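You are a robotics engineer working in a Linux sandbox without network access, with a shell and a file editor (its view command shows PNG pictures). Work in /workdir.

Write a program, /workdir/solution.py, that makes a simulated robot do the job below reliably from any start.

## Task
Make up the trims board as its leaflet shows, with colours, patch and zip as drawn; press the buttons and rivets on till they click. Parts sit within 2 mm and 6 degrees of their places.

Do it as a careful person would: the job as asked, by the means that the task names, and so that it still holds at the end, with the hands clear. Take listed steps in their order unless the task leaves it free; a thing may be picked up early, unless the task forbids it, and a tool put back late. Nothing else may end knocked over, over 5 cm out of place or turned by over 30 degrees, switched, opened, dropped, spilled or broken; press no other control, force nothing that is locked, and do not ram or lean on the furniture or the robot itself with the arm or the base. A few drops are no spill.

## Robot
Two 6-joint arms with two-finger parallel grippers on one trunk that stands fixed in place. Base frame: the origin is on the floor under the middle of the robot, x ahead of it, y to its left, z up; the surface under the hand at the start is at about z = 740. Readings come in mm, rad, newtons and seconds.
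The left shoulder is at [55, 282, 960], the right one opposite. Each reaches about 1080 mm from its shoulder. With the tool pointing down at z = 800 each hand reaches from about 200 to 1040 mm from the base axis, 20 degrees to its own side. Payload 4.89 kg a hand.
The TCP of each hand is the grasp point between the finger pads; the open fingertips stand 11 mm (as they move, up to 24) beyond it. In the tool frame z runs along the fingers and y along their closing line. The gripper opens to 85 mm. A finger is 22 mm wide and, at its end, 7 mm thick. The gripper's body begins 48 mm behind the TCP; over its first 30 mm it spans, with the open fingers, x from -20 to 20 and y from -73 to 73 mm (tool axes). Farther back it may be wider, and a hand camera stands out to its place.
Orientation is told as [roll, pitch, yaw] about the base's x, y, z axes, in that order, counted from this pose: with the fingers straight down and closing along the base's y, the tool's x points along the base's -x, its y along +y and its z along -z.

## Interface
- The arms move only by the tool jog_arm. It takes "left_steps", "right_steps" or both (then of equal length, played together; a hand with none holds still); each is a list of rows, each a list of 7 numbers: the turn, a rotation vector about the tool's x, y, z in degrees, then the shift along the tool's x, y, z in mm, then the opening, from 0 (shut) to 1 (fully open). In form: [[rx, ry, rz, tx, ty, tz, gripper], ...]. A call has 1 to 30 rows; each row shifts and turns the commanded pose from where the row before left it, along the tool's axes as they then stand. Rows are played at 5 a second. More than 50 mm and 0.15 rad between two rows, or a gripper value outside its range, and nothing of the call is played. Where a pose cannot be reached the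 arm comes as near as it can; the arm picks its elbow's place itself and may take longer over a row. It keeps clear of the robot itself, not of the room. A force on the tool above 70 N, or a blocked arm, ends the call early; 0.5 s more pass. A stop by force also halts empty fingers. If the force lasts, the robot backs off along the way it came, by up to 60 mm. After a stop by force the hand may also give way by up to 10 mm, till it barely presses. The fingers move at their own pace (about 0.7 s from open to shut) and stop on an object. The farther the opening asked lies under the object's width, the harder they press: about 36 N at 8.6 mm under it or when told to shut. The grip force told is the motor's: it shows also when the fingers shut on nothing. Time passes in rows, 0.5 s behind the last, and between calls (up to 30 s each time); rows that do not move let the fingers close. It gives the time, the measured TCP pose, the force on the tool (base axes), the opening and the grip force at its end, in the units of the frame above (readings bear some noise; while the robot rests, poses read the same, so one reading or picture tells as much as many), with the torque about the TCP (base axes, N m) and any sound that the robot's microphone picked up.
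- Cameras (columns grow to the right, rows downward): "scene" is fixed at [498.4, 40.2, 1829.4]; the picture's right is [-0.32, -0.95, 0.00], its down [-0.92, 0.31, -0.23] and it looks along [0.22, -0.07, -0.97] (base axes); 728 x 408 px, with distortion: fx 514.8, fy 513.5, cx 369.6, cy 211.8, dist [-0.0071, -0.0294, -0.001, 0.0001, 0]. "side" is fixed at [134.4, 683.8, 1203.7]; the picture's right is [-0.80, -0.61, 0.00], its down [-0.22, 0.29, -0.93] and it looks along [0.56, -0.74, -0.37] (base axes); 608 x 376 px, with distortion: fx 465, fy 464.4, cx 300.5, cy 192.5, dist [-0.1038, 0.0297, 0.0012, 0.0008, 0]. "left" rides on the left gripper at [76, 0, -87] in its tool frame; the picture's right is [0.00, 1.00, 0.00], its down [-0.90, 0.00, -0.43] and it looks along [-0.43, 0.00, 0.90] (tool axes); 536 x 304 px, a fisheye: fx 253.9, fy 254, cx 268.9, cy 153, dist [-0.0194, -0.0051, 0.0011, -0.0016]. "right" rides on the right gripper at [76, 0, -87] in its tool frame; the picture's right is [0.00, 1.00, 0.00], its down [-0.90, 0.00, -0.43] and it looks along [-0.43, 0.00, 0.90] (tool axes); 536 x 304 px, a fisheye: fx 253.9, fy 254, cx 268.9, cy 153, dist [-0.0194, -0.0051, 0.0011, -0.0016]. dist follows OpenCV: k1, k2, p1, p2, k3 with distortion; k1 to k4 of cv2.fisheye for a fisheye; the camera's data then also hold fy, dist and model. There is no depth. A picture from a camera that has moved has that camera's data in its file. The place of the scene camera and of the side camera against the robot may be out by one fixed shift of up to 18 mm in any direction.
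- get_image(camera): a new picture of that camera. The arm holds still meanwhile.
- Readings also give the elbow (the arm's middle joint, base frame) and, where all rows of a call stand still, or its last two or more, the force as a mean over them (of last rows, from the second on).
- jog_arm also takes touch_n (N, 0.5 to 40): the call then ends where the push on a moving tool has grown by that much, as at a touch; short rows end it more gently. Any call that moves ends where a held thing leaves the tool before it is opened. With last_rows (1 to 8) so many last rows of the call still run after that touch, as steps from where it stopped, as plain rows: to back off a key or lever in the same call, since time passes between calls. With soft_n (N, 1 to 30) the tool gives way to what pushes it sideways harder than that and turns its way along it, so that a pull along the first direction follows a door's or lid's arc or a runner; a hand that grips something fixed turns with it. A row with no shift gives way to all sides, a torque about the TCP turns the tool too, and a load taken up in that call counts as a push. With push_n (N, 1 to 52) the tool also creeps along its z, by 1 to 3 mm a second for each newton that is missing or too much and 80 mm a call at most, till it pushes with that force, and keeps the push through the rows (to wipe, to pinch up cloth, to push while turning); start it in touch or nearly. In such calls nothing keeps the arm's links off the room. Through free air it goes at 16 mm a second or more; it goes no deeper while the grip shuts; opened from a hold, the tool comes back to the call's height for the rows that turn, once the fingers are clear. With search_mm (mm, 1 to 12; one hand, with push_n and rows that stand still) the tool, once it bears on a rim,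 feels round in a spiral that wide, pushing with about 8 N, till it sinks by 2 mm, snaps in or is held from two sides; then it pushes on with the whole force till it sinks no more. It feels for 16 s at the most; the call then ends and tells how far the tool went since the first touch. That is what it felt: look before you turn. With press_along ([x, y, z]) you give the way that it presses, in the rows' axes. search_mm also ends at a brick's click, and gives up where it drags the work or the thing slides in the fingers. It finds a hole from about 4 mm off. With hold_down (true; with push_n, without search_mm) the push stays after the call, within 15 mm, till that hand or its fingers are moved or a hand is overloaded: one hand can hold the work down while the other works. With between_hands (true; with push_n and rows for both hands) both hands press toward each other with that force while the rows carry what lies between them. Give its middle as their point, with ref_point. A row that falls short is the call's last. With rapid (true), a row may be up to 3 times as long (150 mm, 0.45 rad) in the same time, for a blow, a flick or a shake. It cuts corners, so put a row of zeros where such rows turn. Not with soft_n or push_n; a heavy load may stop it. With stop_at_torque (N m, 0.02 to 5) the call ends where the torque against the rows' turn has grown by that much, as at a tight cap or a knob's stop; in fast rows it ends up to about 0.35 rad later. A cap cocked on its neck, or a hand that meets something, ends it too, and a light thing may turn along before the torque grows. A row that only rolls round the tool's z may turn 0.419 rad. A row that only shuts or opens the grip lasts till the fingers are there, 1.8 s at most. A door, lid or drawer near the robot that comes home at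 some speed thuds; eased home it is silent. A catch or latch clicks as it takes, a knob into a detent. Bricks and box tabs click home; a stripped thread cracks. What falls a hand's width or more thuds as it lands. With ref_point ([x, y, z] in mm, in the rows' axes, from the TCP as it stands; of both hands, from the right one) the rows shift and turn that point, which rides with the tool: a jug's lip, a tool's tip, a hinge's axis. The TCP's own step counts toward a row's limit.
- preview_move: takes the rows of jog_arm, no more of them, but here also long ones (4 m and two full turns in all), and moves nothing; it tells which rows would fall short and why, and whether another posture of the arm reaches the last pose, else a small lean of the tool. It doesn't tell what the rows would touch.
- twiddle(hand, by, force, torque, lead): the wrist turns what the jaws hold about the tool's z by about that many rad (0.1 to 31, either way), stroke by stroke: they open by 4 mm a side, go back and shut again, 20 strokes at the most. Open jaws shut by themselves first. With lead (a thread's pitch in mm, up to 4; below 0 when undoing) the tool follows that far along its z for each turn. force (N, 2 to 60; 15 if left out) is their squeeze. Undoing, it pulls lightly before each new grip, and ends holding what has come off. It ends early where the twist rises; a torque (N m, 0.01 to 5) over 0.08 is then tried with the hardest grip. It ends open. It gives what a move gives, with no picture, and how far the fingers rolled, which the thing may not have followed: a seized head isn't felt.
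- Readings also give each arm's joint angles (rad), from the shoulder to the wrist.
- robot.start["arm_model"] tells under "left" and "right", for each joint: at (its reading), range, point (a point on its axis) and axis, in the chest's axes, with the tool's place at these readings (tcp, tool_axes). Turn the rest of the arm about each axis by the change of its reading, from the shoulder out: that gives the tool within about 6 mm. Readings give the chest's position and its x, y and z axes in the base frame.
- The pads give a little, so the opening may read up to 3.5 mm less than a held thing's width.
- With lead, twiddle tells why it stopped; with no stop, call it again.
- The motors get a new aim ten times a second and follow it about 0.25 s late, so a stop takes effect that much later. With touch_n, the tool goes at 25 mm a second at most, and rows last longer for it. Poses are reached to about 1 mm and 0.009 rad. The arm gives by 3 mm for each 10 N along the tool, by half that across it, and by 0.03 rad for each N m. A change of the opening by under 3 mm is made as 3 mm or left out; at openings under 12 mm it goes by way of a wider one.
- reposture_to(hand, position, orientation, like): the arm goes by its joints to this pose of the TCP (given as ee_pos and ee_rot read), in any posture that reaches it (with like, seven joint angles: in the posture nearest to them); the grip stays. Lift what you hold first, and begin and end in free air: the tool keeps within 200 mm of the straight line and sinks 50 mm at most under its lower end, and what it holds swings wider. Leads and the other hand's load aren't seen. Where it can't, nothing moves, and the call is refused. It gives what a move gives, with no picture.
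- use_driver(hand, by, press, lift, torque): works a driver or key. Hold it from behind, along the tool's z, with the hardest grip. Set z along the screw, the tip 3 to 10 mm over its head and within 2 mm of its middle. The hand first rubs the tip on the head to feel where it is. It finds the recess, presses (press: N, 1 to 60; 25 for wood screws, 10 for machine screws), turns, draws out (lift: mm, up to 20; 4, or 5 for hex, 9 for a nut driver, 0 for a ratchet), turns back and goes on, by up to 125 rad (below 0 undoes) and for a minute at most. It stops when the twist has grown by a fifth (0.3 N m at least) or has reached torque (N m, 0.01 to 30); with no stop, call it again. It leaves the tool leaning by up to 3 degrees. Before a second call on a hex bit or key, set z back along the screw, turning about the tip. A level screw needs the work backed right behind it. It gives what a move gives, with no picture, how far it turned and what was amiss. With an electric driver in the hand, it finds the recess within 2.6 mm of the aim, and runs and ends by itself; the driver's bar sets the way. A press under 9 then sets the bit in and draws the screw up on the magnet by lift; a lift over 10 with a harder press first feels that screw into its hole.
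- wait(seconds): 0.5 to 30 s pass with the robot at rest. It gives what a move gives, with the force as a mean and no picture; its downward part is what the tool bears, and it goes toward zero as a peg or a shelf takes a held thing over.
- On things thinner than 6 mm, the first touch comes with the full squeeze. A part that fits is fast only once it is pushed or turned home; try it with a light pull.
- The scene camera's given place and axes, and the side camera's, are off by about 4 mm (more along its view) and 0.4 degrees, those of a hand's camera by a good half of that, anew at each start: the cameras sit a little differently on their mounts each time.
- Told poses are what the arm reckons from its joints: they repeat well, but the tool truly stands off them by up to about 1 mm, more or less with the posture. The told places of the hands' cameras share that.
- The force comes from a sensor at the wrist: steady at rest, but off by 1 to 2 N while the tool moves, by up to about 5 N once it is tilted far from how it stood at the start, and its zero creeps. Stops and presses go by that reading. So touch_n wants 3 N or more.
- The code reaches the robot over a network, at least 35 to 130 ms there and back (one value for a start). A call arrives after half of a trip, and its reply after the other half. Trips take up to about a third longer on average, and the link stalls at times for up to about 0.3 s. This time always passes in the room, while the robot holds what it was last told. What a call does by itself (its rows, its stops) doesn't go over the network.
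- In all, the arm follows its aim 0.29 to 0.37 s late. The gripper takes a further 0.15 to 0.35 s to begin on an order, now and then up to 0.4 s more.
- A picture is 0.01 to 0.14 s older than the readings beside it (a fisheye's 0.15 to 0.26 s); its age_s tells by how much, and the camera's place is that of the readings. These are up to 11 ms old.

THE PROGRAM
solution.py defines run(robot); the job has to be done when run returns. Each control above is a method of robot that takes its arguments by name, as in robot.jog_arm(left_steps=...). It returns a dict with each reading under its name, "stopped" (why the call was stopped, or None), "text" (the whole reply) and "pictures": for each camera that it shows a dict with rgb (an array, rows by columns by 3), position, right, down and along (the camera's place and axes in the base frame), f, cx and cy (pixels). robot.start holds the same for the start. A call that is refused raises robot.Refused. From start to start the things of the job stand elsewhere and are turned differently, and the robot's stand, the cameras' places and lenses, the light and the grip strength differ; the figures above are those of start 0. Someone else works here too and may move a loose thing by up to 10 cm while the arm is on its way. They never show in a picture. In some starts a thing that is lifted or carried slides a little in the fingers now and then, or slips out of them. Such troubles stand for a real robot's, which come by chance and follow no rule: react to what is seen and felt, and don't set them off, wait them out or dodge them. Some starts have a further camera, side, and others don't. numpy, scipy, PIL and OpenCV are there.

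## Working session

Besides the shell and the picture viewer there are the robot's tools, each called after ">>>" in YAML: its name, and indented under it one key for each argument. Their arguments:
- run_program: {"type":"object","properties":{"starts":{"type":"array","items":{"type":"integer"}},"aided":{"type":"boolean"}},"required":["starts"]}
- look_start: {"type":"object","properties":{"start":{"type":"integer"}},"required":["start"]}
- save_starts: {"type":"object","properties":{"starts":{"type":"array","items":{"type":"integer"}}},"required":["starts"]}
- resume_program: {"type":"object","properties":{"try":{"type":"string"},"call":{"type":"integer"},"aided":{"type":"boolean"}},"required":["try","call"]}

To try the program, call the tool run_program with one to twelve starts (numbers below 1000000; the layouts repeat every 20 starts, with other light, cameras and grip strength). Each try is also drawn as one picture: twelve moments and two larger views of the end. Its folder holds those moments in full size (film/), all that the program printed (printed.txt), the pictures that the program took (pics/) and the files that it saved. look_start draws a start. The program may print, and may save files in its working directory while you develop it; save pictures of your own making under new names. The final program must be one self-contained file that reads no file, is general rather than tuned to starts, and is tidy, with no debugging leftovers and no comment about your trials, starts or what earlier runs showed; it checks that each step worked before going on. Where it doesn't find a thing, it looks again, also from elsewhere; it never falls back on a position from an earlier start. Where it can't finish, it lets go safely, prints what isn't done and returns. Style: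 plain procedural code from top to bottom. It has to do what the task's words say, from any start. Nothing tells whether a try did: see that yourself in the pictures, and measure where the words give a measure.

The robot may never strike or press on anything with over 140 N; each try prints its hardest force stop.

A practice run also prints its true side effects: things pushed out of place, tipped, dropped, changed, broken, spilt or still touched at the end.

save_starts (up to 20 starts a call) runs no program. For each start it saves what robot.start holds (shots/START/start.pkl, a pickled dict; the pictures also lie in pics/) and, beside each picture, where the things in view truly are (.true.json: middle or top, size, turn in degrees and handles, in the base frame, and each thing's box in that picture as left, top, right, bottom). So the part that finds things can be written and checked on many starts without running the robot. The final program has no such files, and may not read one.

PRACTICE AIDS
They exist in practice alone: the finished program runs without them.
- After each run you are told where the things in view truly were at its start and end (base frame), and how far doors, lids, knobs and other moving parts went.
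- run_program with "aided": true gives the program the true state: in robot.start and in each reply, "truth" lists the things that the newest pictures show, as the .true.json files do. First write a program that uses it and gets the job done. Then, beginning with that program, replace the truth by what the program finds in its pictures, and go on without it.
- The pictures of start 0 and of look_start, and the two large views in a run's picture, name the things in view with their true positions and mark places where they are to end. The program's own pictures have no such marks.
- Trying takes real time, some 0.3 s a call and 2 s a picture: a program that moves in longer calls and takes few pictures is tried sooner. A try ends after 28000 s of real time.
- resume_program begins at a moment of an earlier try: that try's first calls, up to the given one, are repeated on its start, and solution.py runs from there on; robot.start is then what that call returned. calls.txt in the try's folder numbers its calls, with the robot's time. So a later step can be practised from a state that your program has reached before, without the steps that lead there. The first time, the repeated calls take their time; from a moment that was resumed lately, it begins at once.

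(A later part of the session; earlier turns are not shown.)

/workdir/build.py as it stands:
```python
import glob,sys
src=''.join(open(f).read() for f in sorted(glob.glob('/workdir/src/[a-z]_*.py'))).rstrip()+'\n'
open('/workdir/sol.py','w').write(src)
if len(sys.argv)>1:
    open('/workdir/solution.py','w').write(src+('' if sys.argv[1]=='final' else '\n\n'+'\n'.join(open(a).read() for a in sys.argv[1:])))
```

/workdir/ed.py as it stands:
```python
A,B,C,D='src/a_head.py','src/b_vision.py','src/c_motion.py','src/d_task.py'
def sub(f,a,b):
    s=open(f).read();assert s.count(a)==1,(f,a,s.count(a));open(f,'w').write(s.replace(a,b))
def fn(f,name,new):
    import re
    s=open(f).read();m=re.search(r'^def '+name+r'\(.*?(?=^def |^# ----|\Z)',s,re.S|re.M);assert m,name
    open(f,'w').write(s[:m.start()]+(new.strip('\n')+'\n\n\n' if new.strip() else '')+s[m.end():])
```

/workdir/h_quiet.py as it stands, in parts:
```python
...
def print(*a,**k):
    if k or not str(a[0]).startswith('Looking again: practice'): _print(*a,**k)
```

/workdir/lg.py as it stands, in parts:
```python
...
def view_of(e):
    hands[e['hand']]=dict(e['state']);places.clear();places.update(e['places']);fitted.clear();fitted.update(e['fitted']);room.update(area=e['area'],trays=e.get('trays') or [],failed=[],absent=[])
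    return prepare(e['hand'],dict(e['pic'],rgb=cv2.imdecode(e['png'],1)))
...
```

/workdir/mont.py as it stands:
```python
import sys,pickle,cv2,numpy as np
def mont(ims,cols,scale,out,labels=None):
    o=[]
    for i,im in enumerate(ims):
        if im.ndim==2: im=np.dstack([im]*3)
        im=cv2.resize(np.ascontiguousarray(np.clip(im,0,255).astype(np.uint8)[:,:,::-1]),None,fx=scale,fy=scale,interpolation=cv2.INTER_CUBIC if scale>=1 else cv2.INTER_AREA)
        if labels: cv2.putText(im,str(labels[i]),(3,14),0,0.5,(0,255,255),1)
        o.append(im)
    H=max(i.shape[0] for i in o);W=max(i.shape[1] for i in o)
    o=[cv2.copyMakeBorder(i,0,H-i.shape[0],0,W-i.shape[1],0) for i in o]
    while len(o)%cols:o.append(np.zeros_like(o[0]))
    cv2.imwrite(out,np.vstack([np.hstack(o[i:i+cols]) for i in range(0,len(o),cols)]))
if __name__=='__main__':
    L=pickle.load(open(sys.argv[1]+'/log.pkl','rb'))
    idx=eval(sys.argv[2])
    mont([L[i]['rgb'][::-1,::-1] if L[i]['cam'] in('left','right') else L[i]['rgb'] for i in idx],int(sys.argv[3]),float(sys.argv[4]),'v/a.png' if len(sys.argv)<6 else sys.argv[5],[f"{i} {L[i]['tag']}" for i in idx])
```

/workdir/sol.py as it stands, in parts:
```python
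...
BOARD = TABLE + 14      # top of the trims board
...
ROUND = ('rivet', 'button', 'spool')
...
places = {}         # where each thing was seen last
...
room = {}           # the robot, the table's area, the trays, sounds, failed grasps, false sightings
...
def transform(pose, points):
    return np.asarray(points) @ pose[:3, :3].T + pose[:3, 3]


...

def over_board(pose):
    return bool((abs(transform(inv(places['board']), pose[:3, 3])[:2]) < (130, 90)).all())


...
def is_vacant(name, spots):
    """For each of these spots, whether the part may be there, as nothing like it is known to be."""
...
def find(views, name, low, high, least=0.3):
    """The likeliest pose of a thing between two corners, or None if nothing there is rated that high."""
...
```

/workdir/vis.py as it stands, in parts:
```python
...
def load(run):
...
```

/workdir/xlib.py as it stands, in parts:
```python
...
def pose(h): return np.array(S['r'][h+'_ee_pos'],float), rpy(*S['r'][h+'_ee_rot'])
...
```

```bash
cd /workdir && sed -n 1,272p src/b_vision.py
```

```text
# ---------------------------------------------------------------- pictures

def camera_pose(picture):
    pose = pose_at(picture['position'])
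    pose[:3, :3] = Rotation.from_matrix(np.c_[picture['right'], picture['down'], picture['along']]).as_matrix()
    return pose


def project(view, points):
    """Pixels of points that are given in the frame of a hand's fisheye camera."""
    off_axis = np.hypot(points[..., 0], points[..., 1]) + 1e-9
    angle = np.arctan2(off_axis, points[..., 2])
    scale = angle * np.polyval([*view['dist'][::-1], 1], np.minimum(angle, 1.4) ** 2) / off_axis
    return points[..., :2] * scale[..., None] * (view['f'], view['fy']) + (view['cx'], view['cy'])


def sample(image, pixels):
    return map_coordinates(image, [pixels[..., 1], pixels[..., 0]], order=1, mode='nearest')


def masked(view, solids):
    """The view without the pixels that some convex solids, given by their corners, hide."""
    hidden = np.zeros(view['clear'].shape, np.uint8)
    for corners in solids:
        inside = np.linspace(corners[:, None], corners[None, :], 5).reshape(-1, 3)
        pixels = project(view, transform(inv(view['camera']), inside))
        cv2.fillConvexPoly(hidden, cv2.convexHull(pixels.astype(np.int32)), 1)
    return dict(view, clear=view['clear'] * (1 - cv2.dilate(hidden, np.ones((7, 7), np.uint8))))


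def finger_solids(tool, gap):
    pad, tip = gap / 2, fingertip(gap)
    finger = (11, ((pad, tip), (pad + 7, tip), (pad + 14, tip - 40), (pad, tip - 40)))
    knuckle = (20, ((pad + 3, tip - 36), (pad + 30, tip - 36), (pad + 38, tip - 45),
                    (75, -65), (75, -80), (5, -75), (5, -55)))
    return [transform(tool, [(x, side * y, z) for x in (-width, width) for y, z in profile])
            for side in (1, -1) for width, profile in (finger, knuckle)]


def tones_of(rgb):
    logs = np.log(rgb + 12)
    return np.stack([logs[..., 0] - logs[..., 1], logs[..., 2] - logs[..., 1], np.log(rgb.mean(-1) + 12)], -1)


def table_colour(picture):
    """The camera's colour cast: the commonest greyish colour in front of the robot."""
    points = grid(np.arange(450, 800, 7), np.arange(-350, 350, 7), TABLE)
    pixels = project(picture, transform(inv(camera_pose(picture)), points))
    smooth = cv2.GaussianBlur(picture['rgb'].astype(float), (0, 0), 1.5)
    colours = np.stack([sample(smooth[..., channel], pixels) for channel in range(3)], -1)
    colours = colours[colours[:, 1] > 0.6 * np.median(colours[:, 1])]
    hues, middle = tones_of(colours)[:, :2], np.zeros(2)
    for spread in (0.4, 0.25, 0.15, 0.08):
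        distance = norm(hues - middle, axis=1)
        near = distance < max(spread, np.percentile(distance, 10))
        middle = np.median(hues[near], axis=0)
    colour = np.median(colours[near], axis=0)
    return colour / colour[1]


def prepare(hand, picture):
    """A view: the picture with its camera's corrected pose, its tones and its clear pixels."""
    state = hands[hand]
    view = dict(picture, camera=camera_pose(picture) @ state['mount'], tool=state['pose'], maps={})
    rows, columns = np.indices(picture['rgb'].shape[:2])
    view['clear'] = 1.0 * (np.hypot(columns - view['cx'], rows - view['cy']) < view['f'])
    view['clear'][:3] = view['clear'][-3:] = 0
    smooth = cv2.GaussianBlur(picture['rgb'].astype(float), (0, 0), 0.7)
    view['balanced'] = smooth / state['cast']
    view['light'] = cv2.GaussianBlur((picture['rgb'] / state['cast'] / 255) ** 2.2, (0, 0), 0.7)
    tones = tones_of(view['balanced'])
    tones[smooth.min(-1) > 232, :2] = (0.06, -0.1)      # overexposed pixels count as off-white
    brightness = tones[..., 2] + 0.34 * (tones[..., 1] > 0.15)
    view = masked(view, finger_solids(state['pose'], state['gap']))
    tones[..., 2] -= np.percentile(brightness[view['clear'] > 0], 60)
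    view['maps']['hole'] = np.minimum(cv2.morphologyEx(tones[..., 2], cv2.MORPH_BLACKHAT, np.ones((17, 17))) / 0.6, 1)
    return dict(view, tones=tones)


def likeness(view, colour):
    """For each pixel, from 0 to 1, how like that colour it is."""
    if colour not in view['maps']:
        ranges = [TONES[each] for each in (GROUND if colour == 'ground' else [colour])]
        misses = [(view['tones'] - np.clip(view['tones'], low, high)) / soft for low, high, soft in ranges]
        view['maps'][colour] = np.exp(-(np.square(misses) @ (1, 1, 0.1)).min(0))
    return view['maps'][colour]


# ---------------------------------------------------------------- finding things by colour

def table_area(views):
    """Two corners of the part of the table that lies before the leaflets, or None."""
    xs, ys = np.arange(450, 1150, 2), np.arange(-800, 801, 10)
    rising = compared = bare = seen = 0
    for view in views:
        pixels = project(view, transform(inv(view['camera']), grid(xs, ys, TABLE))).reshape(len(xs), -1, 2)
        light, clear = sample(view['tones'][..., 2], pixels), sample(view['clear'], pixels)
        paper = sample(likeness(view, 'white'), pixels) * (light > 0)
        both = clear[6:] * clear[:-6] * (abs(ys) < 350)
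        rising = rising + (both * paper[6:] * np.clip((light[6:] - light[:-6]) / 0.2, 0, 1)).sum(1)
        compared = compared + both.sum(1)
        bare, seen = bare + clear * sample(likeness(view, 'table'), pixels), seen + clear
    step = rising / np.maximum(compared, 30)
    foot = xs[4 + np.argmax(step > 0.7 * step.max())]
    across = ys[bare[xs < foot].sum(0) > 0.4 * seen[xs < foot].sum(0) + 5]
    if step.max() < 0.25 or len(across) < 5:
        return None
    return np.array([(foot - DEPTH, across.min()), (foot, across.max())], float)


def card_marks(kind, colour, pose):
    if is_face_down(pose):
        x, y, z = HALF[kind]
        return [(colour, 1, circle(y - 5, -z)[0]),
                (colour, 0.9, rectangle(4 - x, x - 4, 4 - y, y - 4, -z, 4)[0]),
                (colour, 0, rectangle(-5 - x, x + 5, -5 - y, y + 5, -z, 4)[0])]
    if kind == 'zip':
        return [('red', 1, circle(2, 6, 4)[0] + (-39, 0, 0)),
                ('blue', 0.9, grid((-20, 5, 30, 58), (-9, 9), 2)),
                (colour, 0.9, grid((-76, -69, 69, 76), (-10, 10), 1.5))]
    return [('red', 0.8, circle(1, 1.5, 4)[0] + (0, -17, 0)),
            ('red', 1, grid(np.linspace(-27, 27, 8), -17, 1.5)),
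            ('red', 0, rectangle(-34, 34, -24, -10, 1.5, 3)[0]),
            (colour, 0.9, grid((-32, -16, 0, 16, 32), (-7, 4, 21), 1.5))]


def spool_marks(colour, pose):
    if not is_tumbled(pose):
        end = np.r_[circle(8, 27.5, 6)[0], circle(12.5, 27.5)[0]]
        return [('cream', 1, end), ('hole', 0, end), ('hole', 0.8, circle(1, 27.5, 4)[0]),
                (colour, 0.75, *circle(13, 4)), (colour, 0.7, *circle(12, -3))]
    around = np.r_[grid(0, (-23, 23), (-18, 0, 18)), grid(0, (-9, 9), (-38, 38))]
    thread = np.r_[circle(13, -18)[0], circle(13, 18)[0]]
    away, outward = (each / norm(each, axis=1)[:, None] for each in (around + (25, 0, 0), thread * (1, 1, 0)))
    return [(colour, 1, np.r_[grid(10, (-7, 7), (-7, 7)), grid(12, 0, (-10, 0, 10))]),
            (colour, 1, thread, outward), (colour, 0, around, away), ('ground', 0.8, around, away)]


def stud_marks(kind, colour, pose):
    (radius, _, top), part = HALF[kind], 1
    if colour == 'silver' and pose[2, 3] < BOARD + 2:
        colour, part = 'white', 0.7     # only this narrower range, met in part, tells silver from the grey table
    if 0.8 > pose[2, 2] > -0.8:
        rings = (2, 0.5, 4), (0.65 * radius, top - 1.8, 8), (2.5, 1.5 - top, 4)
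        body = [(colour, part, circle(*ring)[0]) for ring in rings]
    else:
        rings = (0.3 * radius, top, 4), (0.7 * radius, top - 1, 8), (0.9 * radius, top - 2, 6)
        body = [(colour, 0.9 * part, np.concatenate([circle(*ring)[0] for ring in rings]))]
    around = circle(radius + 5, 0)[0] @ pose[:3, :3] + (0, 0, (top - 1) * pose[2, 2] ** 2)
    return [*body, (colour, 0, around), ('ground', 0.9, around)]


def marks(name, pose):
    """What tells a thing: groups of (colour, share of the points that show it, points).

    A share of 0 stands for points that must not show it. Points with normals count only where
    they face the camera. The first group looks alike at any yaw.
    """
    kind, colour = KIND[name], COLOUR[name]
    if kind in CARDS:
        return card_marks(kind, colour, pose)
    if kind in HEAD:
        return stud_marks(kind, colour, pose)
    if kind == 'spool':
        return spool_marks(colour, pose)
    return [(colour, 1, np.r_[circle(40, 0)[0], circle(80, 0)[0]]),
            (colour, 1, rectangle(-125, 125, -85, 85, 0, 4)[0]),
            (colour, 0, rectangle(-138, 138, -98, 98, -5, 4)[0]),
            ('white', 1, rectangle(57, 119, 27, 75, 0, 2)[0])]


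def match(views, groups, poses, benefit=0):
    """For each of many poses, from 0 to 1, how well the views show those marks there.

    Marks that are out of sight count as missing, or, with the benefit of the doubt, as shown.
    """
    score, turns = np.ones(len(poses)), poses[:, :3, :3].transpose(0, 2, 1)
    for colour, share, points, *normals in groups:
        shown = seen = 0
        for view in views:
            rays = points @ turns + poses[:, None, :3, 3] - view['camera'][:3, 3]
            pixels, distance = project(view, rays @ view['camera'][:3, :3]), norm(rays, axis=2)
            weight = sample(view['clear'], pixels) * np.minimum(350 / distance, 1) ** 5
            if normals:
                weight *= 3 * ((normals[0] @ turns * rays).sum(2) < -0.15 * distance)
            shown = shown + (weight * sample(likeness(view, colour), pixels)).mean(1)
            seen = seen + weight.mean(1)
        shown = (shown + benefit * share * np.maximum(0.08 - seen, 0)) / np.maximum(seen, 0.08)
        score *= np.minimum(shown / share, 1) if share else (1 - shown) ** 2
    return score


def spread_about(pose, anchor, spots, yaws):
    """Copies of the pose with its anchor point on each spot, turned by each yaw."""
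    poses = np.tile([pose_at(turn=(0, 0, yaw)) @ pose for yaw in yaws], (len(spots), 1, 1))
    poses[:, :2, 3] = np.repeat(spots[:, :2], len(yaws), axis=0) - poses[:, :2, :3] @ anchor
    return poses


def resting_poses(name):
    """How a thing can be at rest, each as (the level under it, pose), the likeliest first."""
    kind = KIND[name]
    if kind == 'board':
        return [(TABLE, pose_at((0, 0, BOARD)))]
    rests = [(TRAY, pose_at((0, 0, HOLDER[kind] + HALF[kind][2])))]
    rests += [(level, pose_at((0, 0, level + height), (0, -tilt, 0)))
              for tilt, height in ((0, HALF[kind][2]), *TUMBLED[kind])
              for level in (TABLE, TRAY, BOARD, *np.add(BOARD, LEDGES[kind])) if tilt or level != HOLDER[kind]]
    return sorted(rests, key=lambda rest: oddness(name, rest[1]))


def has_level(name, pose, level):
    """Whether, by what is known of the board, a thing at this spot can rest on this level."""
    if KIND[name] not in ROUND:
        return True
    if KIND[name] == 'spool' or level < BOARD or not over_board(pose):
        return (level >= BOARD) == over_board(pose)
    return (level > BOARD) == any((abs(transform(inv(places[card]), pose[:3, 3])) < HALF[card])[:2].all()
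                                  for card in fitted.intersection(CARDS))


def nearest_rest(name, pose):
    """Of the resting poses at the same spot and heading, the one that is most like this pose."""
    rests = []
    for level, rest in resting_poses(name):
        if has_level(name, pose, level):
            turn = pose[:2, :3] @ rest[:2, :3].T
            yaw = np.degrees(np.arctan2(turn[1, 0] - turn[0, 1], np.trace(turn)))
            rests.append(nudged(rest, (*pose[:2, 3], 0), (0, 0, yaw)))
    return min(rests, key=lambda rest: abs(rest[2, 3] - pose[2, 3]) + norm(turn_between(rest, pose)))


def oddness(name, pose):
    """How much better than at a usual place a thing has to show at this pose to be believed."""
    kind = KIND[name]
    if kind == 'board':
        return 0
    if kind == 'spool':
        return 0.08 * (pose[2, 3] > (TABLE + 19 if is_tumbled(pose) else TRAY + 30))
    if is_tumbled(pose) and has_heading(name, pose):
        return 0.15
    return 0.11 * (is_askew(pose) or abs(pose[2, 3] - HOLDER[kind] - HALF[kind][2]) > 1.5)


def search(views, name, rest, low, high):
    """The few best places for a thing that rests so, between two corners, each as (score, pose)."""
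    kind, groups = KIND[name], marks(name, rest)
    anchor = groups[0][2].mean(0)
    turn = 0 if not has_heading(name, rest) else 15 if kind in ROUND else 6
    step = {'board': 8.0, 'spool': 6.0}.get(kind, 3.0) if turn else 3.0
    spots = grid(np.arange(low[0], high[0], step), np.arange(low[1], high[1], step), 0)
    spots = spots[is_vacant(name, spots)]
    colour, share, points = groups[0]
    for probe in (points[:1], points):
        first = match(views, [(colour, share, probe)], spread_about(rest, anchor, spots, [0]))
        spots = spots[np.argsort(-first)[:1 + np.sum(first > 0.3 * first.max())]]
    poses = spread_about(rest, anchor, spots[:1000] if turn else spots, np.arange(0, 360, turn or 360))
    scores, found = match(views, groups, poses), []
    while len(found) < 3 and scores.max() > 0.12:
        best = poses[scores.argmax()]
        scores[norm(poses[:, :2, 3] - best[:2, 3], axis=1) < 15 + 3 * step] = 0
        for shrink in (0.6, 0.4, 0.25, 0.15):
            offsets = shrink * np.array([0, -1, 1, -2, 2])
            nearby = spread_about(best, np.zeros(3), best[:3, 3] + grid(step * offsets, step * offsets, 0),
                                  turn * offsets if turn else [0])
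            finer = match(views, groups, nearby)
            best = nearby[finer.argmax()]
        found.append((finer.max(), best))
    return found


# ---------------------------------------------------------------- measuring things by their edges
```

```bash
cd /workdir && sed -n 430,580p src/b_vision.py; cat lg.py; cat t57.py
```

```text
    share = np.mean((trust > 0) & (abs(misses(change)) < 0.6 * reaches[-1]))
    return nudged(pose, step[:3], step[3:6]), share, pose_at(step[6:9], step[9:])


def sight(view, pose):
    """How well a view shows a spot: the clearer and the nearer, the better."""
    points = transform(inv(view['camera']), circle(15, 0)[0] + pose[:3, 3])
    return sample(view['clear'], project(view, points)).mean() / norm(points[0]) ** 2


def find_hole(views, name, pose):
    """The hole that a button or a rivet shows if it lies on its head: (how dark it is, where).

    That takes three close views; without them the darkness is not a number.
    """
    views = [view for view in views if sight(view, pose) > 260 ** -2]
    if KIND[name] not in HEAD or len(views) < 3:
        return np.nan, None
    across = np.arange(-7.5, 7.6, 0.75)
    spots = pose[:3, 3] + grid(across, across, np.arange(1.5, 13, 1.5))
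    points = spots[:, None] + np.r_[[(0, 0, 0)], circle(3.2, 0, 8)[0]]
    light = np.array([sample(view['tones'][..., 2], project(view, transform(inv(view['camera']), points)))
                      for view in views])
    darkness = np.median(light[..., 1:].min(2) - light[..., 0], axis=0)
    return darkness.max(), spots[darkness.argmax()]


def best_fit(views, name, tries, best):
    """The best of some measurements, each tried as (doubt, start, slack, reaches): (pose, share)."""
    for doubt, start, slack, reaches in tries:
        if best[1] < 0.92:
            found, share, _ = measure(views, name, start, slack, reaches)
            if share - doubt > best[1] and (KIND[name] in CARDS or found[2, 3] > start[2, 3] - 2):
                best = found, share - doubt
    return best


def settle(views, name, pose):
    """Measure a resting thing in the best views: (pose, share). It may lie propped on something."""
    kind, (darkness, hole) = KIND[name], find_hole(views, name, pose)
    if darkness > DARK_HOLE * (1.6 if has_heading(name, pose) else 1):
        pose = pose_at(hole - (0, 0, HALF[kind][2]), (0, 180, 0))
    elif darkness < DARK_HOLE / 2 and is_face_down(pose):
        pose = nearest_rest(name, pose_at(pose[:3, 3] - (0, 0, HALF[kind][2])))
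    rest = nearest_rest(name, pose)
    views = sorted(views, key=lambda view: -sight(view, pose))[:3]
    yaw, tilt = 8 * has_heading(name, pose), 8 * (kind in CARDS)
    level = 3, 3, 0, 0, 0, yaw
    propped = (4, 4, 4, tilt, tilt, yaw) if len(views) > 1 else level
    tries = [(0, rest, level, (3, 2)), (0, rest, level, (7, 4, 2))]
    if kind in ROUND and yaw:
        turns = range(30, 360, 30) if kind in HEAD else (-15, 15)
        tries += [(0, nudged(rest, turn=(0, 0, turn)), level, (6, 4, 2)) for turn in turns]
    elif kind in (*CARDS, *HEAD):
        tries.append((0.1, pose, propped, (8, 6, 4, 2)))
    best = best_fit(views, name, tries, (pose, 0.0))
    if kind in HEAD and yaw:
        starts = [pose] + [best[0] @ pose_at(turn=(0, -more, 0)) for more in (12, 24, 36)]
        best = best_fit(views, name, [(0.1, start, propped, (6, 4, 2)) for start in starts], best)
    return best


def fits_ground(views, name, pose, level):
    """From 0 to 1, how well the ground round a part agrees with the level that it is to rest on."""
    if KIND[name] not in ROUND or level >= BOARD or over_board(pose):
        return float(has_level(name, pose, level))
    ring = circle(HALF[KIND[name]][0] + (18 if has_heading(name, pose) else 6), 0, 24)[0]
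    spot = pose_at((*pose[:2, 3], level))
    return 0.6 + 0.4 * match(views, [('table' if level == TABLE else 'wood', 0.2, ring)], spot[None])[0]


def is_vacant(name, spots):
    """For each of these spots, whether the part may be there, as nothing like it is known to be."""
    taken = [(pose[:3, 3], HALF[KIND[other]][0] + 4) for other, pose in places.items()
             if other != name and KIND[other] in ROUND]
    if COLOUR[name] == 'silver':
        taken += [(middle, 18) for middle in transform(places['board'], grid((66, 88, 110), (38, 64), 0))]
    if COLOUR[name] in ('white', 'silver') and 'zip' in places:
        taken += [(middle, 20) for middle in transform(places['zip'], grid((-64, 64), 0, 0))]
    vacant = spots[:, 0] < room['area'][1, 0] - 5
    for middle, radius in taken if KIND[name] in ROUND else ():
        vacant &= norm(spots[:, :2] - middle[:2], axis=1) > radius
    return vacant


def rate(views, name, pose, benefit=0):
    """Measure a thing near a pose: (how well it shows there, up to about 0.9; its pose)."""
    pose, share = settle(views, name, pose)
    score = match(views, marks(name, pose), pose[None], benefit)[0]
    return min(score, 0.8) ** 0.5 * share, pose


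def is_unexpected(name, pose, last):
    """Whether the pose is away from where the thing still shows, or where a close look did not show it."""
    if last is not None:
        return norm(pose[:2, 3] - last[:2, 3]) > 20
    return name not in places and any(other == name and norm(pose[:2, 3] - spot) < 30 for other, spot in room['absent'])


def find(views, name, low, high, least=0.3):
    """The likeliest pose of a thing between two corners, or None if nothing there is rated that high."""
    last, best_rating, best = places.get(name), least, None
    if last is not None:
        rating, pose = rate(views, name, last, benefit=0.8)
        if rating > 0.3:
            best_rating, best = rating - oddness(name, pose), pose
        else:
            last = None
    for level, rest in resting_poses(name):
        if best_rating < min(0.76, 0.85 - oddness(name, rest)):
            for score, pose in search(views, name, rest, low, high):
                ground = fits_ground(views, name, pose, level)
                if score * ground > 0.2:
                    rating, pose = rate(views, name, pose)
                    rating = rating * ground ** 0.5 - oddness(name, pose) - 0.2 * is_unexpected(name, pose, last)
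                    if rating > best_rating and is_vacant(name, pose[None, :3, 3])[0]:
                        best_rating, best = rating, pose
    return best


import subprocess;subprocess.run(['python3','/workdir/build.py'])
import sol,glob,pickle,time,sys,os
from sol import *
from mont import mont
np.set_printoptions(suppress=True, precision=2, linewidth=200)
TN={'board':'trims board','zip':'zip card','patch':'waist patch','rivet':'patch rivet','button':'tack button','spool':'sample spool'}
def getlog(run): return pickle.load(open(f'/workdir/runs/{run}/log.pkl','rb'))
def view_of(e):
    hands[e['hand']]=dict(e['state']);places.clear();places.update(e['places']);fitted.clear();fitted.update(e['fitted']);room.update(area=e['area'],trays=e.get('trays') or [],failed=[],absent=[])
    return prepare(e['hand'],dict(e['pic'],rgb=cv2.imdecode(e['png'],1)))
def draw(v,name,pose,half=None,k=4,pts=True):
    tc=inv(v['camera'])@pose;P,_=outline(name,inv(tc)[:3,3])[:2];uv=project(v,transform(tc,P))
    c=(uv.min(0)+uv.max(0))/2;half=half or int(abs(uv-c).max()+10);o=np.round(c).astype(int)-half
    im=cv2.getRectSubPix(v['rgb'],(2*half+1,)*2,tuple(map(float,np.round(c))));im=cv2.resize(im,None,fx=k,fy=k,interpolation=cv2.INTER_CUBIC)
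    if pts:
        for q in uv: cv2.circle(im,tuple(map(int,(q-o+.5)*k)),1,(0,255,0),-1)
        E=find_edges(v,name,tc,2)
        for q,f in zip(E[1],E[3]):
            if f: cv2.circle(im,tuple(map(int,(q-o+.5)*k)),1,(255,0,255),-1)
    return np.ascontiguousarray(im[::-1,::-1])
def true_of(e,name,near):
    c=[t for t in e['truth'] or [] if t['name']==TN[KIND[name]]]
    return min(c,key=lambda t:norm(t['centre']-near)) if c else None
from lg import *
n='white spool';G=pickle.load(open('white700.pkl','rb'));P=pose_at((632,-128,770),(0,0,104))@pose_at(turn=(0,-90,0))
for k,es in G[:8]:
    V=[view_of(e) for e in es];r,Q=rate(V,n,P);W=without_spools(V)
    print(k,es[0]['i'],[float(match(V,[g],Q[None])[0].round(2)) for g in marks(n,Q)],'sh %.2f rate %.2f'%(settle(V,n,P)[1],r),'| masked',[float(match(W,[g],Q[None])[0].round(2)) for g in marks(n,Q)],'sh %.2f rate %.2f'%(settle(W,n,P)[1],rate(W,n,P)[0]))
v=view_of(G[0][1][1]);x,y=project(v,transform(inv(v['camera']),np.array((636,-128,783.)))).round().astype(int);print(v['tones'][y-3:y+4,x-3:x+4].mean((0,1)),{h:hands[h]['cast'] for h in hands})
```

```bash
cd /workdir && sed -n 1,330p src/d_task.py
```

```text
# ---------------------------------------------------------------- looking round

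def get_ready(robot):
    for store in (hands, places, fitted, snapped, perched, room):
        store.clear()
    room.update(robot=robot, trays=[], heard=[], trying=[], failed=[], absent=[],
                rounds=itertools.cycle(itertools.product(SHIFTS, SURVEYS)))
    for hand in SIDE:
        shoulder = np.add(robot.start['chest position'], robot.start['arm_model'][hand]['point'][0])
        hands[hand] = dict(shoulder=shoulder, mount=np.eye(4), cast=table_colour(robot.start['pictures'][hand]),
                           opening=1.0, load=None, parked=True)
    note_readings(robot.start)
    for state in hands.values():
        state.update(aim=state['pose'], zero=state['force'])


def find_table_and_board():
    views = [prepare(hand, room['robot'].start['pictures'][hand]) for hand in SIDE]
    for x, y in ((720, 250), (560, 200), (780, 300)):
        for hand in SIDE:
            hover(hand, tool_pose((x, y * SIDE[hand], TABLE + 305)))
            hands[hand]['parked'] = False
            views.append(look(hand))
        room['area'] = table_area(views)
        board = None if room['area'] is None else find(views, 'board', *room['area'])
        if board is not None:
            note_place('board', board)
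            return
    raise Trouble('the trims board is nowhere to be seen')


def note_place(name, pose):
    """Keep a thing's pose in mind; what is on the board goes with the board."""
    places[name] = pose
    places.update({part: destination(part) for part in fitted})


def calibrate(hand):
    """Find how the camera truly sits on this hand, from three looks at the bare board."""
    for attempt in range(3):
        views = []
        for yaw, height, back in ((-90, 110, 10), (0, 145, 30), (90, 110, 10)):
            above = tool_pose(places['board'][:3, 3] + (0, 0, height + 15 * attempt), yaw)
            travel(hand, above @ pose_at((back, 0, 0)), FULL_GAP)
            views.append(look(hand))
        board, share, mount = measure(views, 'board', places['board'], (8, 8, 0, 0, 0, 3), (10, 5, 3, 2),
                                      (3, 3, 3, 0.4, 0.4, 0.4))
        if share > 0.85:
            hands[hand]['mount'] = mount
            note_place('board', board)
            return
        survey(['board'])
    raise Trouble(f'the {hand} camera does not show the board clearly')


def survey(names):
    """Look over the whole table for these things; for those that don't show, again from elsewhere."""
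    (_, right), (foot, left) = room['area']
    for name in set(names) - {'board'}:
        places.pop(name, None)
    names = sorted(names, key=lambda name: (name != 'board', COLOUR[name] == 'silver', COLOUR[name] == 'white'))
    for least, (shift, (height, stops)) in zip((0.3, 0.25, 0.18), room['rounds']):
        views, middle = [], (left + right) / 2 + shift
        for hand in sorted(SIDE, key=lambda hand: hands[hand]['parked']):
            for back, aside in stops:
                views.append(look_from(hand, (foot - back, middle + aside * SIDE[hand], TABLE + height)))
        room['views'] = views
        for name in list(names):
            pose = find(views, name, *room['area'], least)
            if pose is not None:
                note_place(name, pose)
                names.remove(name)
        if not names:
            return


def look_from(hand, position):
    travel(hand, tool_pose(position), None if hands[hand]['load'] else FULL_GAP)
    return without_load(hand, look(hand))


def close_views(pose):
    """Three close looks at one spot, from different sides."""
    x, y = pose[:2, 3]
    return [look_from(nearer_hand(pose), (min(x + ahead, room['area'][1, 0] - 10), y + aside, CLEAR + 25))
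            for ahead, aside in ((25, -75), (25, 75), (-25, 0))]


def without_load(hand, view):
    if not hands[hand]['load']:
        return view
    name, hold = hands[hand]['load']
    return masked(view, [corners_of(name, view['tool'] @ hold)])


def without_spools(views):
    spools = [corners_of(name, pose) for name, pose in places.items() if KIND[name] == 'spool']
    return [masked(view, spools) for view in views]


def find_nearby(views, name):
    """Bring a loose part's pose up to date. Tells how far that is from where it was thought to be."""
    middle = places[name][:3, 3]
    pose = find(views, name, *np.clip((middle[:2] - 120, middle[:2] + 120), *room['area']))
    if pose is None and len(views) > 2:
        pose = find(views, name, middle[:2] - 25, middle[:2] + 25, least=0.12)
    if pose is None:
        room['absent'].append((name, middle[:2]))
        raise Trouble(f'the {name} is not where it was')
    note_place(name, pose)
    return norm(pose[:2, 3] - middle[:2])


def measure_board(views):
    """Bring the board's pose up to date from close views. Tells whether it was still there."""
    board, share, _ = measure(without_spools(views), 'board', places['board'], (1.5, 1.5, 0.1, 0, 0, 0.5))
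    if share > 0.7:
        note_place('board', at_height(board, BOARD))
    return share > 0.7


def measure_load(hand, view):
    """Bring the pose of the part in the fingers up to date; it may have slid between the pads."""
    name, hold = hands[hand]['load']
    kind, views = KIND[name], [dict(view, camera=inv(view['tool']) @ view['camera'])]
    if kind in HEAD:
        tight, loose, slips = (0.1, 0, 0, 0, 0, 0), (1, 0, 0, 0, 0, 0), grid(range(-8, 9, 2), 0, 0)
    else:
        tight, loose = (0.5, 0.2, 0.1, 0.1, 0.5 if kind in CARDS else 0.1, 0.3), (2, 0.2, 1, 0.1, 2, 0.3)
        slips = grid(range(-9, 10, 3), (0, 4, 8), range(-12, 13, 6))
    hold, share, _ = measure(views, name, hold, tight, (2.5, 2.5))
    if share < 0.8:
        starts = [nudged(hold, (x, 0, z), (0, pitch, 0)) for x, z, pitch in slips]
        results = [measure(views, name, start, loose, (4, 2.5)) for start in starts]
        eye = views[0]['camera'][:3, 3]
        slid, better, _ = max(results, key=lambda fit: fit[1] ** 2 * len(outline(name, transform(inv(fit[0]), eye))[0]))
        if better > max(share + 0.2, 0.75) and (kind not in HEAD or norm(slid - hold) > 1):
            hold = slid
        share = max(share, better)
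    if share < 0.3:
        raise Trouble(f'the {name} is not straight in the fingers')
    hands[hand]['load'] = name, hold


def is_seated(views, name):
    """Whether the views show the part at its place; before its click it may stand a little higher."""
    kind = KIND[name]
    place = nudged(destination(name), (0, 0, 1.2 * (kind in HEAD and name not in snapped)))
    views = views if kind == 'spool' else without_spools(views)
    slack = (2, 2, 0.5, 0.3, 3, 3) if kind in CARDS else (2, 2, 0, 0, 0, 0)
    pose, share, _ = measure(views, name, place, slack, (3, 2))
    score = match(views, marks(name, place), place[None])[0]
    near = norm(corners_of(name, pose) - corners_of(name, place), axis=1).max() < (3 if kind in CARDS else 2)
    vouched = name in snapped or (near and share > 0.5)
    if name not in snapped and find_hole(views, name, place)[0] > DARK_HOLE:
        return False
    return score > 0.1 if vouched else kind in HEAD and score > 0.6


def check_place(hand, name):
    views = [look(hand)]
    if not measure_board(views) or not is_seated(views, name):
        raise Trouble(f'the {name} does not show in its place')


def look_at_place(name):
    """Close views of a part's place, with the board found anew if it has been moved."""
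    for _ in range(3):
        views = close_views(destination(name))
        if measure_board(views):
            return views
        survey(['board'])
    raise Trouble('the board does not show clearly')


# ---------------------------------------------------------------- the steps

def side_view(name):
    """A look at a part from beside and above where the hand is to take it."""
    hand, hold, tool = plan_grasp(name)
    inward = tool[:2, 1] * np.sign(tool[:3, 1] @ (hands[hand]['shoulder'] - tool[:3, 3]))
    travel(hand, nudged(tool, (*50 * inward, 90 if KIND[name] == 'spool' else 75)), open_gap(name, hold))
    return look(hand)


def hover_over(name):
    hand, hold, tool = plan_grasp(name)
    travel(hand, nudged(tool, (0, 0, 40 if KIND[name] == 'spool' else 25)), open_gap(name, hold))
    return hand, hold, tool


def still_shows(view, name):
    """Whether a part's outline and colour, however faint, show where it was seen last."""
    pose = places[name]
    share = measure([view], name, pose, (1, 1, 0, 0, 0, 0), (3, 2))[1]
    return share + match([view], marks(name, pose), pose[None])[0] > 0.45


def approach(name, in_doubt):
    """Bring a hand over a part, measuring it on the way: (hand, hold, the tool's pose to grip)."""
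    for _ in range(4):
        views = close_views(places[name]) if in_doubt or oddness(name, places[name]) else [side_view(name)]
        if find_nearby(views, name) > 25:
            continue
        seen = places[name]
        views.append(look(hover_over(name)[0]))
        if (KIND[name] in HEAD and still_shows(views[-1], name)) or find_nearby(views[-1:], name) < 15:
            note_place(name, seen)
            find_nearby(views, name)
            return hover_over(name)
    raise Trouble(f'the {name} does not keep still')


def check_grip(hand):
    name, hold = hands[hand]['load']
    if hands[hand]['gap'] < hands[hand]['opening'] * FULL_GAP + 2:
        hands[hand]['load'] = None
    if abs(hands[hand]['gap'] - grip_width(name, hold) + 0.5) > 2.5:
        raise Trouble(f'the {name} is not rightly in the fingers')


def pick(name, in_doubt):
    """Take a part off whatever it rests on. Gives the hand, and whether the part may have lain askew."""
    hand, hold, tool = approach(name, in_doubt)
    state, kind, width, wide = hands[hand], KIND[name], grip_width(name, hold), open_gap(name, hold)
    deeper = 5 if kind in CARDS and oddness(name, places[name]) else 0
    if move(hand, nudged(tool, (0, 0, -deeper)), step=3, touch=4) or push(hand)[2] > 1.5:
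        short = state['pose'][2, 3] - tool[2, 3]
        move(hand, at_height(state['aim'], state['pose'][2, 3] + fingertip(width) - fingertip(wide) - 0.2))
        if short > (6 if kind == 'spool' else 3):
            raise Trouble(f'something is in the way at the {name}')
    set_gap(hand, 0 if kind in HEAD else width - 5)
    if not (6.3 if kind in HEAD else width - 3) < state['gap'] < width + 2:
        set_gap(hand, wide)
        hover(hand, nudged(state['aim'], (0, 0, 25)), step=10)
        raise Trouble(f'the fingers missed the {name}')
    sunk = transform(inv(state['pose']), tool[:3, 3]) * (1, 0, 1)
    state['load'] = name, nudged(hold, sunk)
    pose = places.pop(name)
    askew = not is_straight(pose, hold) or sunk[2] < -2 or (kind in HEAD and over_board(pose))
    hover(hand, nudged(state['aim'], (0, 0, 16)), step=4)
    check_grip(hand)
    room.update(trying=[], failed=[])
    return hand, askew


def release(hand):
    name, hold = hands[hand]['load']
    hands[hand]['load'] = None
    note_place(name, hands[hand]['pose'] @ hold)
    set_gap(hand, open_gap(name, hold))


def free_spots(name):
    """Spots away from the edges where the table showed bare at the last survey, each as (cost, spot)."""
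    (front, right), (foot, left) = room['area']
    reach = max(HALF[KIND[name]]) + 25
    area = np.concatenate([circle(radius, 0, int(radius))[0] for radius in np.arange(reach, 0, -10)])
    spots = grid(np.arange(front + 145, foot - 100, 20), np.arange(right + 120, left - 120, 20), TABLE)
    bare = match(room['views'], [('table', 1, area)], np.array([pose_at(spot) for spot in spots]))
    to_edge = np.min([spots[:, 0] - front, spots[:, 1] - right, left - spots[:, 1]], axis=0)
    costs = 100 * (1 - bare) + np.maximum(ROLL - to_edge, 0) / 8
    return [(cost, spot) for cost, spot in zip(costs, spots) if not over_board(pose_at(spot))]


def plan_setting_down(hand):
    """The tool's pose with its load on the bare table near by, upright as far as the hand can lean."""
    state = hands[hand]
    name, hold = state['load']
    lean = np.degrees(np.arctan2(hold[0, 2], -hold[2, 2])) if abs(hold[1, 2]) < 0.7 else 0
    if KIND[name] == 'spool' or abs(lean) > 160:
        lean = (lean + 90) % 180 - 90       # either end may be up
    lean = np.clip(lean, -36, 65 if KIND[name] in HEAD else 72)
    leaning, points = inv(pose_at(hold[:3, 3], (0, -lean, 0)) @ DOWN), obstacles(name)
    spots = [(cost + norm(spot[:2] - state['pose'][:2, 3]) / 25, spot) for cost, spot in free_spots(name)]
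    best = np.inf, None
    for cost, spot in sorted(spots, key=lambda option: option[0]):
        cost += max(0, max(HALF[KIND[name]]) + 30 - norm(points[:, :2] - spot[:2], axis=1).min())
        if cost < best[0]:
            heading = arm_posture(hand, pose_at(spot, (0, 0, 90 * SIDE[hand])) @ leaning)[0]
            yaw = heading + 80 * SIDE[hand] if lean > 40 else attitude(hand, state['aim'])[2]
            tool = pose_at(spot, (0, 0, np.clip(yaw, heading - 140, heading + 140))) @ leaning
            lowest = np.r_[hand_corners(tool, state['gap']), corners_of(name, tool @ hold)][:, 2].min()
            tool = nudged(tool, (0, 0, TABLE - lowest))
            cost += awkwardness(hand, tool, max(state['gap'], 60), points, 20)
            best = min(best, (cost, tool), key=lambda option: option[0])
    if best[1] is None:
        raise Trouble(f'there is no room to set the {name} down')
    return best[1]


def set_down(hand):
    name, _ = hands[hand]['load']
    tool = plan_setting_down(hand)
    travel(hand, nudged(tool, (0, 0, 15)))
    move(hand, nudged(tool, (0, 0, -10)), step=1, touch=4)
    release(hand)
    move(hand, nudged(hands[hand]['aim'], (0, 0, 20)) @ pose_at((0, 0, -35)), step=10)
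    (across, _, _, x), (along, _, _, y) = places[name][:2]
    note_place(name, pose_at((x, y, TABLE + HALF[KIND[name]][2]), (0, 0, np.degrees(np.arctan2(along, across)))))


def slide_free(name):
    """Draw a part into the open with the shut fingertips resting lightly on it."""
    room.update(trying=[], failed=[])
    pose, shift = places[name], plan_slide(name)
    if shift is None:
        raise Trouble(f'the {name} cannot be slid free')
    hand = nearer_hand(pose)
    height = HALF[KIND[name]][0 if abs(pose[2, 2]) < 0.3 else 2]
    tool = plan_press(hand, name, pose[:3, 3] + (0, 0, height))
    travel(hand, nudged(tool, (0, 0, 20)), gap=0)
    move(hand, nudged(tool, (0, 0, -8)), step=2, touch=4)
    move(hand, nudged(hands[hand]['aim'], (0, 0, -1.5)))
    move(hand, within_reach(hand, nudged(hands[hand]['aim'], shift)), step=5, touch=12)
    hover(hand, nudged(hands[hand]['aim'], (0, 0, 25)), step=8)
    note_place(name, nudged(pose, (hands[hand]['pose'][:3, 3] - tool[:3, 3]) * (1, 1, 0)))


def fetch(name, in_doubt):
    """Take a part in a hand, after setting it straight on the table if it lay askew. Gives the hand."""
    for _ in range(6):
        try:
            hand, askew = pick(name, in_doubt)
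        except HemmedIn:
            if not in_doubt:
                raise
            slide_free(name)
            continue
        if not askew:
```

```bash
cd /workdir && cp -r src src_044 && cat > e90.py <<'EOF'
from ed import *
sub(A, '''def over_board(pose):
    return bool((abs(transform(inv(places['board']), pose[:3, 3])[:2]) < (130, 90)).all())
''', '''def beyond_board(points):
    """How far points lie outside the board's rim, seen from above; below 0 they lie over the board."""
    return (abs(transform(inv(places['board']), points)[..., :2]) - (130, 90)).max(-1)


def over_board(pose):
    return bool(beyond_board(pose[:3, 3]) < 0)
''')
sub(B, '''def search(views, name, rest, low, high):
    """The few best places for a thing that rests so, between two corners, each as (score, pose)."""''',
'''def search(views, name, level, rest, low, high):
    """The few best places for a thing that rests so, between two corners, each as (score, pose)."""''')
sub(B, '''    spots = spots[is_vacant(name, spots)]
    colour, share, points = groups[0]
''', '''    spots = spots[is_vacant(name, spots)]
    if kind in ROUND:
        spots = spots[beyond_board(spots) < step if level >= BOARD else beyond_board(spots) > -step]
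    if not len(spots):
        return []
    colour, share, points = groups[0]
''')
sub(B, 'search(views, name, rest, low, high):\n                ground', 'search(views, name, level, rest, low, high):\n                ground')
EOF
python3 e90.py; grep -n "search(" src/*.py h_*.py harness.py | grep -v re.search; cat > t59.py <<'EOF'
from lg import *
n='white spool';G=pickle.load(open('white700.pkl','rb'));c=np.array((632,-128))
for k,es in G:
    V=[view_of(e) for e in es];low,high=room['area'];places.pop(n,None)
    t=time.time();P=find(V,n,low,high);print(k,len(V),'find',None if P is None else P[:3,3],'%.1fs'%(time.time()-t))
EOF
python3 t59.py
```

```text
src/b_vision.py:245:def search(views, name, level, rest, low, high):
src/b_vision.py:544:            for score, pose in search(views, name, level, rest, low, high):
11 3 find [ 633.5  -127.57  769.3 ] 1.3s
22 6 find [ 632.51 -127.33  769.3 ] 5.1s
19 10 find [ 632.63 -128.12  769.3 ] 7.9s
26 4 find [ 632.66 -128.49  769.3 ] 3.2s
11 6 find [ 633.23 -127.78  769.3 ] 1.9s
22 6 find [ 632.3  -127.52  769.3 ] 5.1s
19 10 find [ 632.88 -128.46  769.3 ] 8.6s
26 4 find [ 631.78 -126.64  769.3 ] 3.6s
11 3 find [ 633.17 -128.05  769.3 ] 1.3s
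22 6 find [ 632.22 -127.21  769.3 ] 5.4s
19 10 find [ 632.95 -128.62  769.3 ] 8.4s
26 4 find [ 632.02 -127.23  769.3 ] 3.5s
11 3 find None 1.3s
22 6 find [ 632.7  -127.49  769.3 ] 5.5s
```

```bash
cd /workdir && ls -t *.py | head -30; ls -la *.pkl; ls runs | tail -40; head -c 900 t56.py; echo; head -c 1200 t55.py; cat ends.py
```

```text
sol.py
t59.py
e90.py
t58.py
t57.py
mk700.py
final_044.py
solution.py
h_quiet.py
e64.py
t56.py
e63.py
t55.py
mksilver.py
t54.py
t53.py
h_allstops.py
e62.py
t52.py
h_front.py
e61.py
t51.py
h_low.py
e60.py
t50.py
h_roll.py
h_resume.py
final_034.py
t47.py
e57.py
-rw-r--r-- 1 agent agent     2153 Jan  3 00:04 ba.pkl
-rw-r--r-- 1 agent agent     3067 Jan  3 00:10 ba3.pkl
-rw-r--r-- 1 agent agent     3067 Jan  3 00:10 ba3d.pkl
-rw-r--r-- 1 agent agent    13834 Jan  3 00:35 cal.pkl
-rw-r--r-- 1 agent agent        5 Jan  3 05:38 fail0.pkl
-rw-r--r-- 1 agent agent        5 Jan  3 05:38 fail1.pkl
-rw-r--r-- 1 agent agent     8166 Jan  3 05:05 lying.pkl
-rw-r--r-- 1 agent agent   154014 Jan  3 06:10 reach2.pkl
-rw-r--r-- 1 agent agent 67583604 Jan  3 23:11 silver.pkl
-rw-r--r-- 1 agent agent  8305743 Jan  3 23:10 silver561.pkl
-rw-r--r-- 1 agent agent  6396280 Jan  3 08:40 studs114.pkl
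-rw-r--r-- 1 agent agent 18345473 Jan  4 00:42 white700.pkl
037_start403
037_start404
037_start407
037_start409
037_start410
037_start412
037_start414
037_start417
037_start418
038_start407
039_start501
039_start507
039_start512
039_start517
040_start521
040_start522
040_start527
040_start530
040_start534
040_start537
041_start550
041_start557
041_start559
042_start559
042_start561
042_start573
043_start601
043_start607
043_start608
043_start614
044_start700
044_start701
044_start702
044_start703
044_start704
044_start705
044_start706
044_start707
044_start708
044_start709
from lg import *
L=getlog('042_start561');n='silver button'
print([L[i]['stack'][-1] for i in range(107,113)])
V=[view_of(L[i]) for i in range(108,112)];P=places[n];print(P[:3,3],P[:3,2],attitude(L[111]['hand'],L[111]['state']['pose']))
for v in V:
    x,y=project(v,transform(inv(v['camera']),P[:3,3])).round().astype(int)
    print('d %.0f'%max(sight(v,P),1e-9)**-.5,[float(match([v],[g],P[None])[0].round(2)) for g in marks(n,P)],'sh %.2f'%measure([v],n,P,(1,1,0,0,0,0),(3,2))[1])
cv2.imwrite('v/silver561c.png',np.hstack([cv2.resize(draw(v,n,P,k=5)[...,::-1],(240,240)) for v in V]))
for vs in (V[-1:],V):
    places[n]=P
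    try: print(find_nearby(vs,n),places[n][:3,2])
    except Trouble as e: print(e)

from lg import *
n='silver button';SH=float(sys.argv[1])
_m=sol.stud_marks
def stud_marks(kind,colour,pose):
    g=_m(kind,colour,pose)
    return [(c,s*(SH if c=='white' else 1),p) for c,s,p in g]
sol.stud_marks=stud_marks
out={}
for run,kind,t,es in pickle.load(open('silver.pkl','rb')):
    V=[view_of(e) for e in es];c=np.array(t['centre'])
    if kind=='survey':
        if max(sight(v,pose_at(c)) for v in V)<420**-2: continue
        places.pop(n,None);P=find(V,n,*room['area'],.25)
    else:
        if norm(places[n][:2,3]-c[:2])>30: continue
        try: find_nearby(V,n);P=places[n]
        except Trouble: P=None
    r='-' if P is None else 'X' if norm(P[:2,3]-c[:2])>8 else 'ok' if kind=='survey' else 'e%.1f/t%d:%d'%(norm(P[:3,3]-c),np.degrees(np.arccos(np.clip(P[2,2],-1,1))),t['tilt'])
    out.setdefault(run[1:3]+run[-3:],[]).append(r if kind=='survey' else f'[{r}]')
print('share',SH);[print(k,' '.join(v)) for k,v in out.items()]
import sys, numpy as np
P=np.array([(-98,57),(-40,57),(18,57),(87,-45),(-40,-2),(-105,-58),(-63,-58),(-21,-58),(21,-58),(61,-45),(113,-45)],float)
for line in open(sys.argv[1]):
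    a,b=line.split('|'); s,x,y,t=map(float,a.split()); q=np.array(b.split(),float).reshape(-1,2)
    def err(x,y,t):
        c,s_=np.cos(np.radians(t)),np.sin(np.radians(t))
        return np.linalg.norm((q-(x,y))@np.array([[c,-s_],[s_,c]])-P,axis=1)
    raw=err(x,y,t)
    g=np.linspace(-.5,.5,11)
    best=min((err(x+i,y+j,t+k) for i in g for j in g for k in g),key=lambda e:(e**2).sum())
    print(int(s),'max as printed %.1f'%raw.max(),' within rounding of board pose %.1f'%best.max())
```

```bash
cd /workdir && sed -n 330,620p src/d_task.py
```

```text
        if not askew:
            return hand
        set_down(hand)
    raise Trouble(f'the {name} cannot be taken straight')


def line_up(hand, name):
    """Bring the held part over its place, measuring both: the tool's pose with the part seated."""
    def seat():
        return destination(name) @ turn @ inv(hands[hand]['load'][1])

    for _ in range(3):
        cost, turn = plan_placing(hand, name, hands[hand]['load'][1], obstacles(name))
        if cost == np.inf:
            raise Trouble(f'the {name} cannot be put on the way it is held')
        for height in (75, ENTRY[KIND[name]][0] + 12):
            travel(hand, nudged(seat(), (0, 0, height)))
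            check_grip(hand)
            view = look(hand)
            if height < 75 or KIND[name] not in HEAD:
                measure_load(hand, view)
            if not measure_board([without_load(hand, view)]):
                break
        else:
            return seat()
        survey(['board'])
    raise Trouble('the board does not show clearly')


def thread_on(hand, name, seat):
    """Lower the held part over its pins, trying a little to each side if need be. Tells whether it went on."""
    kind, state = KIND[name], hands[hand]
    entry, stop, allowance = ENTRY[kind]
    stop = max(stop, BOARD + 0.5 - hand_corners(seat, state['gap'])[:, 2].min())
    hover(hand, nudged(seat, (0, 0, entry + 7)), step=4)
    for x, y in ((0, 0), (1.3, 0), (-1.3, 0), (2.6, 0), (-2.6, 0), (0, 1.3), (0, -1.3)):
        tried = nudged(seat, (seat[:3, :2] @ (x, y)) * (1, 1, 0))
        hover(hand, nudged(tried, (0, 0, entry + 3)), step=2)
        move(hand, nudged(tried, (0, 0, stop - 3 if kind in HEAD else entry - 2.5)), step=1, rest=1)
        entered = kind in HEAD or push(hand)[2] < 2.5
        if entered and kind not in HEAD:
            move(hand, nudged(tried, (0, 0, stop - (kind == 'spool'))), step=2, touch=6)
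        if entered and state['pose'][2, 3] - seat[2, 3] < stop + allowance:
            return True
        move(hand, nudged(tried, (0, 0, entry + 4)), step=3)
    return False


def put_on(hand, name):
    room['heard'].clear()
    snapped.discard(name)
    perched.discard(name)
    for _ in range(2):
        if thread_on(hand, name, line_up(hand, name)):
            release(hand)
            hover(hand, nudged(hands[hand]['aim'], (0, 0, 35)), step=10)
            listen_for(name)
            check_place(hand, name)
            return
    raise Trouble(f'the {name} does not go on')


def listen_for(name):
    """Tells whether the part has clicked, and not sprung off since."""
    if room['heard']:
        (snapped.discard if room['heard'][-1] == 'pop' else snapped.add)(name)
        room['heard'].clear()
    return name in snapped


def press_home(hand, name):
    """Press a button or a rivet down with the shut fingertips until it clicks."""
    tool = plan_press(hand, name, transform(destination(name), (0, 0, HALF[KIND[name]][2] + 1)))
    travel(hand, nudged(tool, (0, 0, 30)), gap=0)
    if move(hand, nudged(tool, (0, 0, 3)), step=4, touch=5):
        move(hand, nudged(tool, (0, 0, 30)), step=8)
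        perched.add(name)
        raise Trouble(f'the {name} stands too high')
    hover(hand, hands[hand]['aim'])
    offset = np.array([0, 0, 1.0])
    while not listen_for(name) and push(hand)[2] < 52 and offset[2] > -40:
        offset += np.r_[0.15 * push(hand)[:2], -4]
        move(hand, nudged(tool, offset), step=1.5)
    move(hand, nudged(tool, (0, 0, 30)), step=8)
    hover(hand, hands[hand]['aim'], gap=50)
    if not listen_for(name):
        perched.add(name)
        raise Trouble(f'the {name} did not click')
    check_place(hand, name)


def empty_hands():
    for hand in SIDE:
        if hands[hand]['load']:
            set_down(hand)


def fit(name, in_doubt=False):
    """Get one part onto its place. After a mishap, look where everything is and go on from there."""
    for _ in range(12):
        try:
            empty_hands()
            hand = nearer_hand(destination(name))
            if not in_doubt or name in perched or not is_seated(look_at_place(name), name):
                if in_doubt or name not in places:
                    survey([part for part in LEAFLET if part not in fitted])
                    if name not in places:
                        raise Trouble(f'the {name} is nowhere to be seen')
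                hand = fetch(name, in_doubt)
                put_on(hand, name)
            if KIND[name] in HEAD and not listen_for(name):
                press_home(hand, name)
            fitted.add(name)
            note_place(name, destination(name))
            return
        except Trouble as trouble:
            print(f'Looking again: {trouble}.')
            room.update(failed=room['failed'] + room['trying'], trying=[])
            in_doubt = True
    raise Trouble(f'the {name} could not be put on')


def check_all():
    """Look the finished board over, and see to whatever does not show in its place."""
    views = look_at_place('zip')
    for name in [name for name in LEAFLET if not is_seated(views, name)]:
        if not is_seated(look_at_place(name), name):
            fitted.discard(name)
            if KIND[name] in ('zip', 'spool'):
                fit(name, in_doubt=True)


def run(robot):
    get_ready(robot)
    try:
        find_table_and_board()
        for hand in ('right', 'left'):
            calibrate(hand)
        survey(LEAFLET)
        room['trays'] = [tray_points(card, places[card]) for card in CARDS
                         if card in places and not oddness(card, places[card])]
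        for name in LEAFLET:
            fit(name)
        check_all()
    except Trouble as trouble:
        print(f'Stopped: {trouble}.')
    for tidy in (empty_hands, lambda: park('left'), lambda: park('right')):
        try:
            tidy()
        except Trouble as trouble:
            print(f'While drawing back: {trouble}.')
    missing = [name for name in LEAFLET if name not in fitted]
    print('Not done: ' + ', '.join(missing) if missing else 'The trims board is made up.')
```

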